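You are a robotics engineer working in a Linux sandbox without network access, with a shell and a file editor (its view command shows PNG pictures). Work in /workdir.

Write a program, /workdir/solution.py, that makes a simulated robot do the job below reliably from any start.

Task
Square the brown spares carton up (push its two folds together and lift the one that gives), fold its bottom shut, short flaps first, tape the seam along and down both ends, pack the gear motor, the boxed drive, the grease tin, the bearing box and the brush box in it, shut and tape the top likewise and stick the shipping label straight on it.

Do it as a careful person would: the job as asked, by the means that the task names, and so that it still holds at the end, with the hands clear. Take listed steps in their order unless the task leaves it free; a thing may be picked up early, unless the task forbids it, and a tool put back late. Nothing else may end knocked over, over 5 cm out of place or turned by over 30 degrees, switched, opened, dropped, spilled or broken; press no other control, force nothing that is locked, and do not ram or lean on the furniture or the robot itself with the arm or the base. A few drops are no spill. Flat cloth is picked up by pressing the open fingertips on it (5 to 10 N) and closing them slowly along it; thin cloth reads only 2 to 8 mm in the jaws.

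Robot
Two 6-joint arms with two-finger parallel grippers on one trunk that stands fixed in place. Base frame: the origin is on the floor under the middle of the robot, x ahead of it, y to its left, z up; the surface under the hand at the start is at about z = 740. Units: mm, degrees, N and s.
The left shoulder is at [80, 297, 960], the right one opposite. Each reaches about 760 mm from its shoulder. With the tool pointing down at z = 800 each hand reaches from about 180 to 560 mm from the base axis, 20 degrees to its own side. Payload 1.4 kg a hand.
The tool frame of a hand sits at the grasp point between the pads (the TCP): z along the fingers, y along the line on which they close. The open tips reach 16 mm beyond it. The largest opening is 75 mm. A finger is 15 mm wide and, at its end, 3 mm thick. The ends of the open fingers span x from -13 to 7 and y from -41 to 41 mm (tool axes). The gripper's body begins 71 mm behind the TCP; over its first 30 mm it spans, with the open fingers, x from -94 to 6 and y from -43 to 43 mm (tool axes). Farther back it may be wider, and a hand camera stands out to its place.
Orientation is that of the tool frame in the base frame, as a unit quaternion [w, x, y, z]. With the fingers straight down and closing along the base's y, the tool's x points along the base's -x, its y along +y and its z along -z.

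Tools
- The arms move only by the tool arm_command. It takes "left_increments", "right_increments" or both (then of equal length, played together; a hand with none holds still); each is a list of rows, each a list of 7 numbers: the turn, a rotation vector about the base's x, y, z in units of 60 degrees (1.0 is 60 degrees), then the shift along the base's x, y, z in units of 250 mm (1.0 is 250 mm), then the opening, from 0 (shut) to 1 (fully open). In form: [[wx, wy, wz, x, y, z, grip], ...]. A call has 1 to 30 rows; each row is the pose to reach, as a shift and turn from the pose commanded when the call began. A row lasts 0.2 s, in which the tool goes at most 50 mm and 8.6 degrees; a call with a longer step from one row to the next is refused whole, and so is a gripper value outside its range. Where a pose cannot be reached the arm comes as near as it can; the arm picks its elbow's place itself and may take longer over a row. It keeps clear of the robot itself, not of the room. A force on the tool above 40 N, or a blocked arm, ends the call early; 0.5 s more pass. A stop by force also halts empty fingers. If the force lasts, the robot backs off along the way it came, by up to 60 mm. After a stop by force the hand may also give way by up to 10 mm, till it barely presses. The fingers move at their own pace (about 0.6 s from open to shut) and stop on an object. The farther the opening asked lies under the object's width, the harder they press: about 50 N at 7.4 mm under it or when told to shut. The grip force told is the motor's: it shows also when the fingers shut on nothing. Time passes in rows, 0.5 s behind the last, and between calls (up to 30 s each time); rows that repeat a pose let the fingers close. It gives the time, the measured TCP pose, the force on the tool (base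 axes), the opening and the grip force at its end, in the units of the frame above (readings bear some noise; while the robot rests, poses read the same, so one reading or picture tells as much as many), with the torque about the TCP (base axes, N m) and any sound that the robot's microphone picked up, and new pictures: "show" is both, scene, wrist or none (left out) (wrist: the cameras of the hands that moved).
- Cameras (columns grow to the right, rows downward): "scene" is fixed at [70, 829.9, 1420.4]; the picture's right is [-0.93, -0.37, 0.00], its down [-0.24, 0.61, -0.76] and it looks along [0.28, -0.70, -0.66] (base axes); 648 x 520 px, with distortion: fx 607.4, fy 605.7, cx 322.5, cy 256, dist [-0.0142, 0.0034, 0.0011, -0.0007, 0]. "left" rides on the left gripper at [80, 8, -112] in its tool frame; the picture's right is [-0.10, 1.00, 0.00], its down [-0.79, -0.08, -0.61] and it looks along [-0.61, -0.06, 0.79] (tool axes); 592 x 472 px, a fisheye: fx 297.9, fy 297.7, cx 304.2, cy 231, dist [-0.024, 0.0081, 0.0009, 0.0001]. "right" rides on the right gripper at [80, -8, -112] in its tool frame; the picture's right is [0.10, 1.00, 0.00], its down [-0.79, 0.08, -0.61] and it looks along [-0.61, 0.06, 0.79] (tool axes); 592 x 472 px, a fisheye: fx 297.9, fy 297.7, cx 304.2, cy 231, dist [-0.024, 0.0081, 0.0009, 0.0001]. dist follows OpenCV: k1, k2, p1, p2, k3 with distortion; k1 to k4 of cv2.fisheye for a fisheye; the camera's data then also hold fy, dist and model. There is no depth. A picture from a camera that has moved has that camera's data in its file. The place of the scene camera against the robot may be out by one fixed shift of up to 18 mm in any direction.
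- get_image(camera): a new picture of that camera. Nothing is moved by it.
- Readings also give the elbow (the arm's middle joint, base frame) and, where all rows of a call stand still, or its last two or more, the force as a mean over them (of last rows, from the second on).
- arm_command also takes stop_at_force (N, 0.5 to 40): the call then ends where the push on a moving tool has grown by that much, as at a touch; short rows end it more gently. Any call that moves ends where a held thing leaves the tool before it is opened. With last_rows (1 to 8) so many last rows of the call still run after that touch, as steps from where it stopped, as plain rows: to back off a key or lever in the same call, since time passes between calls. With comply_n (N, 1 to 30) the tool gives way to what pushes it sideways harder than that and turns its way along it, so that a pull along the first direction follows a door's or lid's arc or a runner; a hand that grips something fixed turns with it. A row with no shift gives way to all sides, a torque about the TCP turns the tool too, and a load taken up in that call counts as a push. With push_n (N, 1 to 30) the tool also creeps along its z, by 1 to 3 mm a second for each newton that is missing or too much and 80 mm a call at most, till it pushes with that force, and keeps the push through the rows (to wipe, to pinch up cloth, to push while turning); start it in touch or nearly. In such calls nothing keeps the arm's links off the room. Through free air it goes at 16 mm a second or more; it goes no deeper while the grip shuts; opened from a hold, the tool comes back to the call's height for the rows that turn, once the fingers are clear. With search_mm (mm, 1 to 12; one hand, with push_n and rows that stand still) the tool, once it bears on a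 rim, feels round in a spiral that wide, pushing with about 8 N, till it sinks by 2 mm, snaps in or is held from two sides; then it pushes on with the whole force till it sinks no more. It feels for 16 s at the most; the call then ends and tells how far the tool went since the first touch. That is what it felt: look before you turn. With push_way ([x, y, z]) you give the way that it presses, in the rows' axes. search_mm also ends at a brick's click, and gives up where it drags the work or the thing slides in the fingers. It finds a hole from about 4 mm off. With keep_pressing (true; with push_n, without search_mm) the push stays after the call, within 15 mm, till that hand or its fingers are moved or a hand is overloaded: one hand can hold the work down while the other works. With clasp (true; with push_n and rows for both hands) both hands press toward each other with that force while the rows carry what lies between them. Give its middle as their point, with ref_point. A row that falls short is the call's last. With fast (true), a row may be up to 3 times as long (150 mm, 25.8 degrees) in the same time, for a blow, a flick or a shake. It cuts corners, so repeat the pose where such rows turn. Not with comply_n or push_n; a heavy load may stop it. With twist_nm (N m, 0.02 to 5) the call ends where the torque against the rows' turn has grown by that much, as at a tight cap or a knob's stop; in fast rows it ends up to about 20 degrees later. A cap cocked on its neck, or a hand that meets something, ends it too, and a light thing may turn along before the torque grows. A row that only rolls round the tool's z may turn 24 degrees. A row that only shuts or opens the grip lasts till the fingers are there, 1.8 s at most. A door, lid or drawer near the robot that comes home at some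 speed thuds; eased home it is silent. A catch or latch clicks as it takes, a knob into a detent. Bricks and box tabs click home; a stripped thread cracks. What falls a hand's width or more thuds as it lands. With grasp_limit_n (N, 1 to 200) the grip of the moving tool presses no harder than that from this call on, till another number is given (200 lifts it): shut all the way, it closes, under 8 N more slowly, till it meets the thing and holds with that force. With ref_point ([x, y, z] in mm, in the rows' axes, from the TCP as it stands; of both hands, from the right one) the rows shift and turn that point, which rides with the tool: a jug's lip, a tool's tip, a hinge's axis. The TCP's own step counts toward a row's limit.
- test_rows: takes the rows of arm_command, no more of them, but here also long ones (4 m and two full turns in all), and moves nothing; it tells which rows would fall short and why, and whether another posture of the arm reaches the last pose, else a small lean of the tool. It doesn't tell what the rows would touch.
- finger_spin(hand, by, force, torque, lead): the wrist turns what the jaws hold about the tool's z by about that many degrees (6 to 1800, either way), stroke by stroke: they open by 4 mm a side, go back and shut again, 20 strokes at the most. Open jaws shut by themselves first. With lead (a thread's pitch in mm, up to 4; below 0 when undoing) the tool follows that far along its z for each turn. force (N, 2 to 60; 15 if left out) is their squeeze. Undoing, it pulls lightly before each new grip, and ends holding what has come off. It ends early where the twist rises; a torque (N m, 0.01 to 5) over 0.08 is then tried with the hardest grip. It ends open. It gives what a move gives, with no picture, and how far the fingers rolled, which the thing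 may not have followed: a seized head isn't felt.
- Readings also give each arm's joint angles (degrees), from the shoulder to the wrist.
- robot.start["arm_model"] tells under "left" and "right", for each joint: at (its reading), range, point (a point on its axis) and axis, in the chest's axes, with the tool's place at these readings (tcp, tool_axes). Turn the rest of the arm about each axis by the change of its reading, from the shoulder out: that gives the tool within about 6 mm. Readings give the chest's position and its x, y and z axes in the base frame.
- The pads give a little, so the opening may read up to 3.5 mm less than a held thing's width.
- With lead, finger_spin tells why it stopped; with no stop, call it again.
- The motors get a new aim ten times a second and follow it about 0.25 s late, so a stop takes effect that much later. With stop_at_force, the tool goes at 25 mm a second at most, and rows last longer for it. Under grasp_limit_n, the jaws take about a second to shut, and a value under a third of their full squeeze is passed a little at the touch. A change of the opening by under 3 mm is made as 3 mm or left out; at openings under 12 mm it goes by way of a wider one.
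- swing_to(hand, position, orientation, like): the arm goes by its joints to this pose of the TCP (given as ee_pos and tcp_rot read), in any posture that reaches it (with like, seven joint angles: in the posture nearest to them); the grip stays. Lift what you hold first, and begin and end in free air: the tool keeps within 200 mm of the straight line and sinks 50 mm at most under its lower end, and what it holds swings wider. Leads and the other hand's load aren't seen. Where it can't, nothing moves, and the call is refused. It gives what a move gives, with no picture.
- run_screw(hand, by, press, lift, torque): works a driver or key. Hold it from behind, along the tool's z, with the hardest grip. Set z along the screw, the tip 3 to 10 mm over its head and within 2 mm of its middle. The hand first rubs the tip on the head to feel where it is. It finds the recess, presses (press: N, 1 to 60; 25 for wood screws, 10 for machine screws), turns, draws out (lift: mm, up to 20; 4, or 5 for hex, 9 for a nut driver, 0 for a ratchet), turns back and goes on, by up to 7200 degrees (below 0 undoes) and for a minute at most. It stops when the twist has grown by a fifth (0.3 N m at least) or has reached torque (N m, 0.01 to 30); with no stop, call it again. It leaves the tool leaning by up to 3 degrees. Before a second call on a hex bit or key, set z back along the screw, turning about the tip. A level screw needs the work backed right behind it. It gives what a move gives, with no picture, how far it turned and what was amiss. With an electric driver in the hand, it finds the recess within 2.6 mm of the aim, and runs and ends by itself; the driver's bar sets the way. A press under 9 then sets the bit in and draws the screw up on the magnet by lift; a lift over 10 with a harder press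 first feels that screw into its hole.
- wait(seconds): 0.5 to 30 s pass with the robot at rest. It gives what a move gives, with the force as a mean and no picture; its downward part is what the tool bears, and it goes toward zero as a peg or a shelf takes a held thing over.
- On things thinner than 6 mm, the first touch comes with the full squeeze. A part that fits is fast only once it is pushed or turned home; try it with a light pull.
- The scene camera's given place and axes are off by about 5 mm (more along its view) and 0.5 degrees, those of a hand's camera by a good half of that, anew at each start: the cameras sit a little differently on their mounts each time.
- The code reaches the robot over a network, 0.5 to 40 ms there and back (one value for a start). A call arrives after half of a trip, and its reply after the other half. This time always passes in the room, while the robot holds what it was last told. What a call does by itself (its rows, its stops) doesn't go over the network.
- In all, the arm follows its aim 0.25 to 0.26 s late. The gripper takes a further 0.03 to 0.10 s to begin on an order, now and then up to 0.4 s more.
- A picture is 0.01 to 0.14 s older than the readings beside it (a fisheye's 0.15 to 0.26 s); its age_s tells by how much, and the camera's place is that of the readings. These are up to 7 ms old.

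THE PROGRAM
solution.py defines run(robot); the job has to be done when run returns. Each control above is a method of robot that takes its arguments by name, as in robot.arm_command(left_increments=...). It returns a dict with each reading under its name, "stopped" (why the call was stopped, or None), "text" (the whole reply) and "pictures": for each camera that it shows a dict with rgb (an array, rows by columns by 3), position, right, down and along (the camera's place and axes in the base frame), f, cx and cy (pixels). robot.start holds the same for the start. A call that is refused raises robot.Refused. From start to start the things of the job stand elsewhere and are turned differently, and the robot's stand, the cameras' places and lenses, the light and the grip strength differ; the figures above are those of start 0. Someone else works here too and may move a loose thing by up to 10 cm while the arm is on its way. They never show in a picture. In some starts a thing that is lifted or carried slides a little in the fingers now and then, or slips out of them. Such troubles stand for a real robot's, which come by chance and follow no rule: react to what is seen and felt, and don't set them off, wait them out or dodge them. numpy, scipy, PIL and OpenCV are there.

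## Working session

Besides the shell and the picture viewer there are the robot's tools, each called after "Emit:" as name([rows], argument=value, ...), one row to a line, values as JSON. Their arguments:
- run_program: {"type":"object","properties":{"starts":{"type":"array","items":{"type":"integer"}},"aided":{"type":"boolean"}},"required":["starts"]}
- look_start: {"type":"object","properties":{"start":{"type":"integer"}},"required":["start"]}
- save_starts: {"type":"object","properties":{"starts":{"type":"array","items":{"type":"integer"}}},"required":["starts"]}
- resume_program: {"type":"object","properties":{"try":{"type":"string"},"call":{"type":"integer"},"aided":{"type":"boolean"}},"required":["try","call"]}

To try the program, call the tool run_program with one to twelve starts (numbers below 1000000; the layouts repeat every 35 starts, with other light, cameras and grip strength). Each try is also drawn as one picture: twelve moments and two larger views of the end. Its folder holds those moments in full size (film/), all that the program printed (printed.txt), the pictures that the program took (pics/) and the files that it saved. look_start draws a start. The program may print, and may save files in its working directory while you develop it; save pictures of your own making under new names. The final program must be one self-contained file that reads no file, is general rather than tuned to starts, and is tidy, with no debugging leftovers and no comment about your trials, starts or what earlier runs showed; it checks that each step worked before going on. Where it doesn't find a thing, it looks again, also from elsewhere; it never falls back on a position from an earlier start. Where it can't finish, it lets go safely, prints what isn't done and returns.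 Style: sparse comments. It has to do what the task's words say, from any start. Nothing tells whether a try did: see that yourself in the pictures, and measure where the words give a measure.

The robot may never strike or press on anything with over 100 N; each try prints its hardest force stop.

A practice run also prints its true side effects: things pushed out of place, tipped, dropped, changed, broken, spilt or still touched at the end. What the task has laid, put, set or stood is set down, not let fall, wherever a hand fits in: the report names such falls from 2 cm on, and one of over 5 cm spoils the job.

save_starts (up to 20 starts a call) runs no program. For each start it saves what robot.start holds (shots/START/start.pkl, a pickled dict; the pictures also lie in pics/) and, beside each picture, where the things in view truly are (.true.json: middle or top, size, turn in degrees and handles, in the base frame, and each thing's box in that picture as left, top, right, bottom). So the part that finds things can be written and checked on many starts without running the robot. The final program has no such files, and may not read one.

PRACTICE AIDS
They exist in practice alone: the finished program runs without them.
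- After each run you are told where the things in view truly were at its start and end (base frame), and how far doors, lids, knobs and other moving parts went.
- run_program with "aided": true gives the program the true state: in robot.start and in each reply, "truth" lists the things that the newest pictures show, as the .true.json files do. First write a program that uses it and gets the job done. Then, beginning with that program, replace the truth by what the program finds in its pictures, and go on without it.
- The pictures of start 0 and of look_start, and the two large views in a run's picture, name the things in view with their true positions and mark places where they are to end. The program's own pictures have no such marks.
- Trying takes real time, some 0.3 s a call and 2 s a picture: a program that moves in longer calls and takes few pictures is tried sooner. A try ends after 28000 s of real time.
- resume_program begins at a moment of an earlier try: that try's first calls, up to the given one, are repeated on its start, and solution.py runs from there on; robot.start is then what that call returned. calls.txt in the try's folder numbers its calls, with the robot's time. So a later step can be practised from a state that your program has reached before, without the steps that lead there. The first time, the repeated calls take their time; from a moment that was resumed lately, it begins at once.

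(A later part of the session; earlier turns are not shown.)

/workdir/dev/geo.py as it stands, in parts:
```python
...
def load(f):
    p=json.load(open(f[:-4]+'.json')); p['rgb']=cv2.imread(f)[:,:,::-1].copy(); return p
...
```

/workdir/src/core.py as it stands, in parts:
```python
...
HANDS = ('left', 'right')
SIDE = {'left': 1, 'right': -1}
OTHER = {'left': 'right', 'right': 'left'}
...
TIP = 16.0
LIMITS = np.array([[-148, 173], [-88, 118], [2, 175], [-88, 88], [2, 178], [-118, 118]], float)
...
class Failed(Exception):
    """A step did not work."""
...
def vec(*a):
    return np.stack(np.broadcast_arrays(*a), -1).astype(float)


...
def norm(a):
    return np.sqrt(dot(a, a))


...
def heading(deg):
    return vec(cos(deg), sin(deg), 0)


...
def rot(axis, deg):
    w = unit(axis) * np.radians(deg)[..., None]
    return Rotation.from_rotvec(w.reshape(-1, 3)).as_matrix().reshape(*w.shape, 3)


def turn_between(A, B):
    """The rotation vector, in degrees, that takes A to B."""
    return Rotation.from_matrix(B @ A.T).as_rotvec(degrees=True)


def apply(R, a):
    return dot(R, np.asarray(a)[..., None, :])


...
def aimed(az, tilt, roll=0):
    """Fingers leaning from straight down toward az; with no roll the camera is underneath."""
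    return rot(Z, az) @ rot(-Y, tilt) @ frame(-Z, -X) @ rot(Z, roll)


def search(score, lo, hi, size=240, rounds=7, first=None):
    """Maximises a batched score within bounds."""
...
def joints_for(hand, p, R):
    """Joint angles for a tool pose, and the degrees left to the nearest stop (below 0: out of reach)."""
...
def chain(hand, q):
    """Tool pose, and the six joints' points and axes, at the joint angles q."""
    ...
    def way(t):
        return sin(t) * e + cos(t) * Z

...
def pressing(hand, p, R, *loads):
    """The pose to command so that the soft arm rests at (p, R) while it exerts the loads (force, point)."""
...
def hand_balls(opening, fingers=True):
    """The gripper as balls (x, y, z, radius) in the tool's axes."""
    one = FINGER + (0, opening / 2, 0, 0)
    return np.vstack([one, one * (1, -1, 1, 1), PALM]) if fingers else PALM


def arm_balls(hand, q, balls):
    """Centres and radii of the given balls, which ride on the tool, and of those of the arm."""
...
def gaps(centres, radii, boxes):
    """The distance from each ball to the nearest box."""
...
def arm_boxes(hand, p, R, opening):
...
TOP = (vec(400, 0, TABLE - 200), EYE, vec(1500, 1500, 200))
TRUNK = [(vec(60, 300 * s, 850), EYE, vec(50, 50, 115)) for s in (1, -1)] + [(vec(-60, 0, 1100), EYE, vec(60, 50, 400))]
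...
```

View /tmp/m.png

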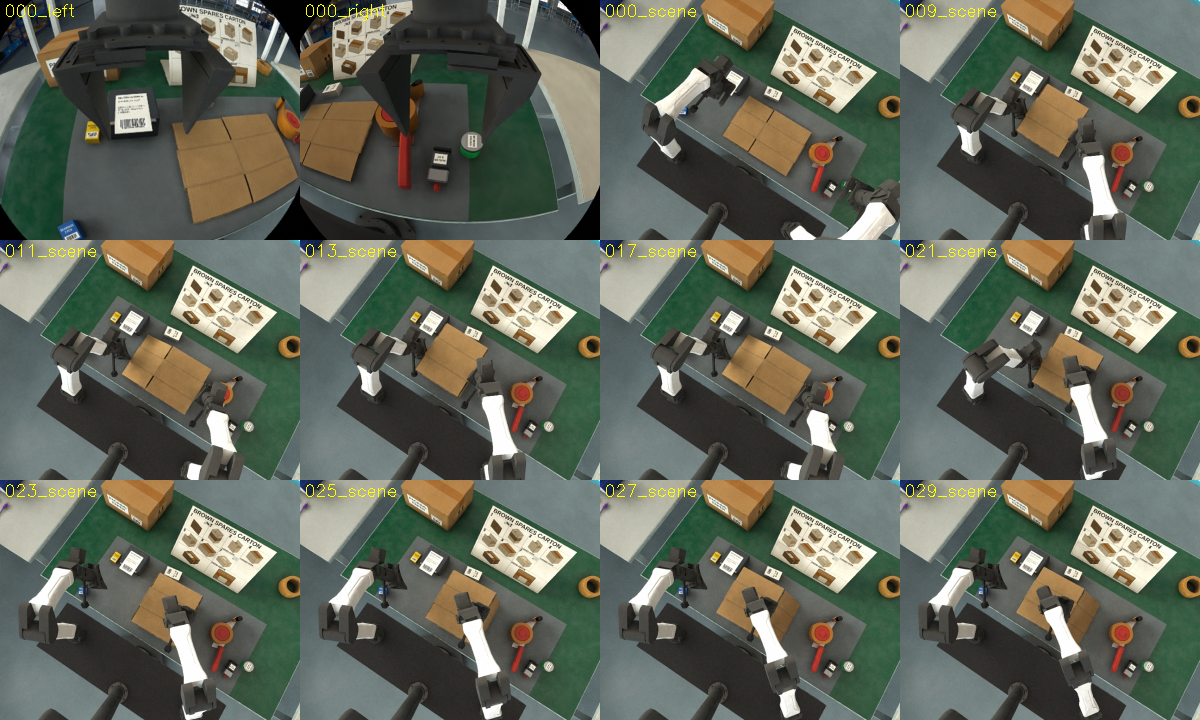

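```bash
cd /workdir/src; cat > arms.py <<'E'


CAMERA = {h: vec(80, 8 * SIDE[h], -112) for h in HANDS}


def tipped(point, R, grip=0):
    """The waypoint that puts the fingertips at a point."""
    return point - TIP * R[..., 2], R, grip


def pushing(hand, point, R, force, grip=0):
    return (*pressing(hand, *tipped(point, R)[:2], (force, point)), grip)


def between(A, B, f):
    w = turn_between(A, B)
    return rot(w, f * norm(w)) @ A


class Arms:
    """Moves the arms through waypoints (place, axes, grip) and keeps their readings."""

    def __init__(self, robot):
        self.robot, self.read = robot, dict(robot.start)
        self.aim = {h: (*self.pose(h), min(1, self.opening(h) / 75)) for h in HANDS}

    def pose(self, hand):
        R = Rotation.from_quat(np.roll(self.read[hand + '_tcp_rot'], -1)).as_matrix()
        return np.array(self.read[hand + '_ee_pos'], float), R

    def tip(self, hand):
        p, R = self.pose(hand)
        return p + TIP * R[:, 2]

    def opening(self, hand):
        return self.read[hand + '_opening']

    def ask(self, control, **args):
        reply = getattr(self.robot, control)(**args)
        self.read.update(reply)
        return reply

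    def picture(self, hand):
        shot = self.ask('get_image', camera=hand)['pictures'][hand]
        return dict(shot, hand=hand, poses={h: (*self.pose(h), self.opening(h)) for h in HANDS})

    def rows(self, ways, speed, turn):
        rows = {h: [self.aim[h]] for h in ways}
        for i in range(max(map(len, ways.values()))):
            legs = {h: (rows[h][-1], way[min(i, len(way) - 1)]) for h, way in ways.items()}
            need = max(max(norm(b[0] - a[0]) / speed, norm(turn_between(a[1], b[1])) / turn) for a, b in legs.values())
            n = max(1, int(np.ceil(need * 5 - 1e-6)))
            for h, (a, b) in legs.items():
                rows[h] += [(a[0] + (b[0] - a[0]) * k / n, between(a[1], b[1], k / n), b[2]) for k in range(1, n + 1)]
        return {h: r[1:] for h, r in rows.items()}

    def move(self, ways, speed=120, turn=35, hold=0, **options):
        """Plays a list of waypoints for each named hand. Tells whether an asked-for stop ended it."""
        rows = {h: r + r[-1:] * hold for h, r in self.rows(ways, speed, turn).items()}
        for i in range(0, len(next(iter(rows.values()))), 30):
            args = {h + '_increments': [[*map(float, turn_between(self.aim[h][1], R) / 60), *map(float, (p - self.aim[h][0]) / 250), float(grip)]
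                                        for p, R, grip in r[i:i + 30]] for h, r in rows.items()}
            reply = self.ask('arm_command', **args, **options)
            short = [h for h in rows if any(key.startswith(h + ' hand out of reach') for key in reply)]
            for h, r in rows.items():
                self.aim[h] = r[i:i + 30][-1]
                if reply['stopped'] or h in short:
                    self.aim[h] = (*self.pose(h), self.aim[h][2])
            if reply['stopped'] and 'stop_at_force' in options:
                return True
            if reply['stopped'] or short:
                raise Failed(reply['stopped'] or 'the %s hand fell short' % short[0])
        return False

    def both(self, pairs, **how):
        return self.move(dict(zip(HANDS, zip(*pairs))), **how)

    def grip(self, hand, grip, hold=2, **options):
        self.move({hand: [(*self.aim[hand][:2], grip)]}, hold=hold, **options)
        return self.opening(hand)

    def shift(self, hand, by, **how):
        p, R, grip = self.aim[hand]
        self.move({hand: [(p + by, R, grip)]}, **how)

    def route(self, hand, goal, balls, boxes):
        """Joint angles along a clear way to the goal."""
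        a, b = joints_for(hand, *self.aim[hand][:2])[0], joints_for(hand, *goal[:2])[0]
        t = np.linspace(0, 1, 25)
        bumps = np.stack([np.interp(t, (0, .2, .8, 1), y) for y in ((0, 1, 0, 0), (0, 0, 1, 0))], 1)

        def joints(x):
            return a + t[:, None] * (b - a) + bumps @ x.reshape(-1, 2, 6)

        ends = gaps(*arm_balls(hand, np.stack([a, b]), balls), boxes).min(-1) - 2
        wanted = np.minimum(35, np.minimum(ends[0] + 120 * t, ends[1] + 120 * (1 - t)))

        def lack(q):
            stops = np.minimum(q - LIMITS[:, 0], LIMITS[:, 1] - q).min(-1)
            room = np.minimum(stops, q[..., 2] - 24)
            clear = gaps(*arm_balls(hand, q, balls), boxes).min(-1)
            return np.maximum(np.maximum(wanted - clear, 4 * (min(3, room[0, 0], room[0, -1]) - room)), 0).max(-1)

        def score(x):
            q = joints(x)
            return -lack(q) - .03 * norm(np.diff(q, axis=1) * (3, 3, 3, 1.5, 1.5, .7)).sum(-1)

        x = np.zeros(12)
        if lack(joints(x))[0] > 3:
            span = np.tile((25, 45, 45, 40, 30, 40), 2)
            x = search(score, -span, span, size=96, rounds=8, first=x)[0]
            if lack(joints(x))[0] > 25:
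                raise Failed('no clear way for the %s hand' % hand)
        return joints(x)[0]

    def travel(self, goals, boxes, loads=None, speed=220):
        """Takes hands through free air to their waypoints, together where they stay well apart."""
        ways = {}
        for hand, goal in goals.items():
            other = OTHER[hand]
            p, R, grip = goals[other] if other in ways else self.aim[other]
            balls = hand_balls(75 * max(goal[2], self.aim[hand][2]))
            balls = np.vstack([balls, loads[hand]]) if loads and hand in loads else balls
            q = self.route(hand, goal, balls, [TOP] + TRUNK + boxes + arm_boxes(other, p, R, 75 * grip))
            ways[hand] = q, balls
        if len(ways) == 2:
            (a, ra), (b, rb) = (arm_balls(h, *ways[h]) for h in HANDS)
            if (norm(a[:, :, None] - b[:, None]) - ra[:, None] - rb).min() > 40:
                return self.follow({h: w[0] for h, w in ways.items()}, goals, speed)
        for hand, (q, _) in ways.items():
            self.follow({hand: q}, goals, speed)

    def follow(self, joints, goals, speed):
        t = np.linspace(0, 24, 241)
        poses = {h: chain(h, np.stack([np.interp(t, range(25), j) for j in q.T], 1))[:2] for h, q in joints.items()}
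        time = np.max([np.maximum(norm(np.diff(p, axis=0)) / speed, norm(turn_between(R[:-1], R[1:])) / 39) for p, R in poses.values()], 0)
        time = np.concatenate([[0], np.cumsum(time)])
        at = np.searchsorted(time, np.linspace(0, time[-1], int(time[-1] * 5) + 2)[1:-1])
        self.move({h: [(p[i], R[i], goals[h][2]) for i in at] + [goals[h]] for h, (p, R) in poses.items()}, speed=245, turn=42)

    def viewpoint(self, hand, target, boxes, az, tilt, far, grip=0):
        """A waypoint whose camera sees the target from about that direction and distance."""
        p, R, g = self.aim[OTHER[hand]]
        boxes = [TOP] + TRUNK + boxes + arm_boxes(OTHER[hand], p, R, 75 * g)
        now = joints_for(hand, *self.aim[hand][:2])[0]

        def poses(x):
            V = aimed(az + x[:, 0], tilt + x[:, 1], x[:, 2])
            R = V @ rot(Y, 19)
            return target - (far + x[:, 3:]) * V[..., 2] - apply(R, CAMERA[hand]), R

        def score(x):
            q, room = joints_for(hand, *poses(x))
            clear = gaps(*arm_balls(hand, q, hand_balls(75 * grip)), boxes).min(-1)
            cost = .1 * np.abs(x[:, 0]) + .3 * np.abs(x[:, 1]) + .05 * np.abs(x[:, 3]) + .05 * np.abs(q - now).max(-1)
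            return 3 * np.minimum(np.minimum(room - 5, clear - 35), 0) - cost

        p, R = poses(search(score, (-60, -20, -180, -100), (60, 20, 180, 100), size=120)[0][None])
        return p[0], R[0], grip
E
sed -i 's|return Rotation.from_matrix(B @ A.T).as_rotvec(degrees=True)|return Rotation.from_matrix(B @ np.swapaxes(A, -1, -2)).as_rotvec(degrees=True)|' core.py
cat > /tmp/t.py <<'E'
exec(open('/workdir/src/core.py').read()+open('/workdir/src/arms.py').read())
for tilt in (10,20,30,40):
  for r in (100,150,200,250):
    z=np.arange(950,1350,10.); R=aimed(0*z,tilt+0*z); eye=vec(60+r,300,z)
    q,room=joints_for('left',eye-apply(R,CAMERA['left']),R); k=np.nonzero(room>5)[0]
    print(tilt,r,(z[k[-1]],np.round(q[k[-1]])) if len(k) else None)
E
python3 /tmp/t.py
```

```text
10 100 (np.float64(1140.0), array([  2., -14., 101.,  83.,  90.,   2.]))
10 150 (np.float64(1140.0), array([ 2., -3., 92., 81., 90.,  2.]))
10 200 (np.float64(1140.0), array([ 1.,  8., 81., 82., 90.,  1.]))
10 250 (np.float64(1130.0), array([ 1., 19., 69., 82., 90.,  1.]))
20 100 (np.float64(1160.0), array([  2., -16.,  94.,  82.,  91.,   2.]))
20 150 (np.float64(1170.0), array([ 2., -5., 83., 82., 91.,  2.]))
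20 200 (np.float64(1170.0), array([ 2.,  6., 72., 82., 91.,  1.]))
20 250 (np.float64(1160.0), array([ 1., 17., 61., 82., 90.,  1.]))
30 100 (np.float64(1180.0), array([  3., -19.,  88.,  81.,  91.,   2.]))
30 150 (np.float64(1200.0), array([ 2., -6., 73., 83., 91.,  2.]))
30 200 (np.float64(1200.0), array([ 2.,  4., 63., 83., 91.,  1.]))
30 250 (np.float64(1190.0), array([ 1., 15., 52., 82., 91.,  1.]))
40 100 (np.float64(1210.0), array([  3., -19.,  78.,  81.,  92.,   2.]))
40 150 (np.float64(1220.0), array([ 2., -8., 67., 81., 91.,  2.]))
40 200 (np.float64(1220.0), array([ 2.,  2., 58., 80., 91.,  1.]))
40 250 (np.float64(1220.0), array([ 1., 15., 42., 83., 91.,  1.]))
```

```bash
cd /workdir/src; cat > /workdir/dev/x1.py <<'E'

import pickle
def run(robot):
    a = Arms(robot); log = []
    for az, r, z, tilt in ((-42, 170, 1135, 10), (0, 110, 1135, 10), (-12, 250, 1150, 22)):
        goals = {}
        for h in HANDS:
            R = aimed(az * SIDE[h], tilt); eye = vec(60, 300 * SIDE[h], z) + r * heading(az * SIDE[h])
            goals[h] = (eye - R @ CAMERA[h], R, 0)
        a.travel(goals, [])
        for h in HANDS:
            s = a.picture(h); s['rgb'] = cv2.imencode('.png', s['rgb'])[1]; s['truth'] = a.read.get('truth'); log.append(s)
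    pickle.dump(log, open('shots.pkl', 'wb'))
E
cat core.py arms.py ../dev/x1.py > ../solution.py; cd ../dev; python3 dry.py 2>&1 | tail -3
```

```text
  File "/workdir/solution.py", line 259, in picture
    return dict(shot, hand=hand, poses={h: (*self.pose(h), self.opening(h)) for h in HANDS})
TypeError: 'int' object is not iterable
```

Emit:
run_program(starts=[0,2], aided=true)

```text
start 0: the program ran to its end; ended at 6 s after 9 calls; force stops 0; side effects: none; picture: runs/053_start0/film.png
truly, at the start (base frame, mm): brown spares carton middle [306.0, 88.0, 742.0], turned -78.0 degrees; gear motor middle [311.0, -376.0, 760.0], turned 22.0 degrees; brown spares carton inside top [262.0, 80.0, 823.0], turned -78.0 degrees; boxed drive middle [294.0, 433.0, 756.0], turned -154.0 degrees; grease tin middle [425.0, -377.0, 760.0], turned 178.0 degrees; bearing box middle [464.0, 373.0, 754.0], turned 94.0 degrees; brush box middle [532.0, 153.0, 751.0], turned 51.0 degrees; shipping label middle [555.0, 337.0, 815.0], turned -98.0 degrees; brown spares carton left wall middle [299.0, 123.0, 748.0], turned to 2.0 degrees (shut 90.0, open 0.0); brown spares carton left top flap middle [384.0, 140.0, 748.0], turned to 0.0 degrees (shut 90.0, open 0.0); brown spares carton left bottom flap middle [213.0, 105.0, 748.0], turned to 0.0 degrees (shut 90.0, open 0.0); brown spares carton front top flap middle [395.0, 107.0, 742.0], turned to 0.0 degrees (shut 90.0, open 0.0); brown spares carton front bottom flap middle [216.0, 70.0, 742.0], turned to 0.0 degrees (shut 90.0, open 0.0); red tape gun middle [453.0, -222.0, 769.0], turned 10.0 degrees; label feeder middle [581.0, 334.0, 777.0], turned -98.0 degrees; brown spares carton right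 bottom flap middle [259.0, -120.0, 745.0], turned to -0.0 degrees (shut 90.0, open 0.0)
truly, at the end (base frame, mm): brown spares carton middle [306.0, 88.0, 742.0], turned -78.0 degrees; gear motor middle [311.0, -376.0, 760.0], turned 22.0 degrees; brown spares carton inside top [262.0, 80.0, 823.0], turned -78.0 degrees; boxed drive middle [294.0, 433.0, 756.0], turned -154.0 degrees; grease tin middle [425.0, -377.0, 760.0], turned 178.0 degrees; bearing box middle [464.0, 373.0, 754.0], turned 94.0 degrees; brush box middle [532.0, 153.0, 751.0], turned 51.0 degrees; shipping label middle [555.0, 337.0, 815.0], turned -98.0 degrees; red tape gun middle [453.0, -222.0, 769.0], turned 10.0 degrees; brown spares carton left top flap middle [384.0, 140.0, 748.0], turned to 0.0 degrees (shut 90.0, open 0.0); brown spares carton front top flap middle [395.0, 107.0, 742.0], turned to 0.0 degrees (shut 90.0, open 0.0); brown spares carton right wall middle [345.0, -103.0, 745.0], turned to 2.0 degrees (shut 90.0, open 0.0); brown spares carton left wall middle [299.0, 123.0, 748.0], turned to 2.0 degrees (shut 90.0, open 0.0); label feeder middle [581.0, 334.0, 777.0], turned -98.0 degrees; brown spares carton back wall middle [338.0, -68.0, 751.0], turned to 178.0 degrees (shut 90.0, open 0.0); brown spares carton back top flap middle [427.0, -50.0, 751.0], turned to 0.0 degrees (shut 90.0, open 0.0)
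truly, parts that move: brown spares carton left wall turns from 90 (shut) to 0 (open) degrees: 2 at the start, 2 to 2 on the way, 2 at the end; brown spares carton left top flap turns from 90 (shut) to 0 (open) degrees: 0 at the start, 0 to 0 on the way, 0 at the end; brown spares carton left bottom flap turns from 90 (shut) to 0 (open) degrees: 0 at the start, 0 to 0 on the way, 0 at the end; brown spares carton front top flap turns from 90 (shut) to 0 (open) degrees: 0 at the start, 0 to 0 on the way, 0 at the end; brown spares carton front bottom flap turns from 90 (shut) to 0 (open) degrees: 0 at the start, 0 to 0 on the way, 0 at the end; brown spares carton right bottom flap turns from 90 (shut) to 0 (open) degrees: -0 at the start, -0 to -0 on the way, -0 at the end; brown spares carton back bottom flap turns from 90 (shut) to 0 (open) degrees: 0 at the start, 0 to 0 on the way, 0 at the end; brown spares carton back wall turns from 90 (shut) to 0 (open) degrees: 178 at the start, 178 to 178 on the way, 178 at the end

start 2: the program ran to its end; ended at 7 s after 9 calls; force stops 0; side effects: none; picture: runs/053_start2/film.png
truly, at the start (base frame, mm): brown spares carton middle [523.0, 211.0, 742.0], turned -109.0 degrees; gear motor middle [473.0, -277.0, 760.0], turned 7.0 degrees; brown spares carton inside top [480.0, 226.0, 823.0], turned -109.0 degrees; boxed drive middle [522.0, 407.0, 756.0], turned 80.0 degrees; grease tin middle [566.0, -283.0, 760.0], turned 164.0 degrees; bearing box middle [577.0, 588.0, 754.0], turned 179.0 degrees; brush box middle [393.0, 453.0, 751.0], turned -47.0 degrees; shipping label middle [642.0, 466.0, 815.0], turned -107.0 degrees; red tape gun middle [604.0, -129.0, 769.0], turned 4.0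 degrees
truly, at the end (base frame, mm): brown spares carton middle [523.0, 211.0, 742.0], turned -109.0 degrees; gear motor middle [473.0, -277.0, 760.0], turned 7.0 degrees; brown spares carton inside top [480.0, 226.0, 823.0], turned -109.0 degrees; boxed drive middle [522.0, 407.0, 756.0], turned 80.0 degrees; grease tin middle [566.0, -283.0, 760.0], turned 164.0 degrees; bearing box middle [577.0, 588.0, 754.0], turned 179.0 degrees; brush box middle [393.0, 453.0, 751.0], turned -47.0 degrees; shipping label middle [642.0, 466.0, 815.0], turned -107.0 degrees; brown spares carton left bottom flap middle [451.0, 273.0, 748.0], turned to 0.0 degrees (shut 90.0, open 0.0); brown spares carton front bottom flap middle [436.0, 241.0, 742.0], turned to 0.0 degrees (shut 90.0, open 0.0); brown spares carton left wall middle [534.0, 244.0, 748.0], turned to 2.0 degrees (shut 90.0, open 0.0); brown spares carton back bottom flap middle [384.0, 90.0, 751.0], turned to 0.0 degrees (shut 90.0, open 0.0); brown spares carton back wall middle [471.0, 60.0, 751.0], turned to 178.0 degrees (shut 90.0, open 0.0); brown spares carton right bottom flap middle [377.0, 55.0, 745.0], turned to -0.0 degrees (shut 90.0, open 0.0); red tape gun middle [604.0, -129.0, 769.0], turned 4.0 degrees; brown spares carton right wall middle [459.0, 26.0, 745.0], turned to 2.0 degrees (shut 90.0, open 0.0)
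truly, parts that move: brown spares carton back bottom flap turns from 90 (shut) to 0 (open) degrees: 0 at the start, 0 to 0 on the way, 0 at the end; brown spares carton right bottom flap turns from 90 (shut) to 0 (open) degrees: -0 at the start, -0 to -0 on the way, -0 at the end; brown spares carton back wall turns from 90 (shut) to 0 (open) degrees: 178 at the start, 178 to 178 on the way, 178 at the end; brown spares carton right wall turns from 90 (shut) to 0 (open) degrees: 2 at the start, 2 to 2 on the way, 2 at the end; brown spares carton front bottom flap turns from 90 (shut) to 0 (open) degrees: 0 at the start, 0 to 0 on the way, 0 at the end; brown spares carton left bottom flap turns from 90 (shut) to 0 (open) degrees: 0 at the start, 0 to 0 on the way, 0 at the end; brown spares carton right top flap turns from 90 (shut) to 0 (open) degrees: -0 at the start, -0 to -0 on the way, -0 at the end; brown spares carton back top flap turns from 90 (shut) to 0 (open) degrees: 0 at the start, 0 to 0 on the way, 0 at the end
```

```bash
cd /workdir; python3 - <<'E'
import pickle,cv2,numpy as np
L=[s for n in (0,2) for s in pickle.load(open('runs/053_start%d/shots.pkl'%n,'rb'))]
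a=[cv2.resize(cv2.imdecode(s['rgb'],1)[::-1,::-1,::-1],None,fx=.7,fy=.7,interpolation=cv2.INTER_AREA) for s in L]
cv2.imwrite('/tmp/m.png',np.vstack([np.hstack([a[i+2],a[i],a[i+1],a[i+3]]) for i in (0,6)]+[np.hstack([a[4],a[5],a[10],a[11]])]))
print(L[0].keys(), type(L[0]['truth']))
E
```

```text
dict_keys(['position', 'right', 'down', 'along', 'f', 'cx', 'cy', 'fy', 'dist', 'model', 'age_s', 'rgb', 'hand', 'poses', 'truth']) <class 'list'>
```

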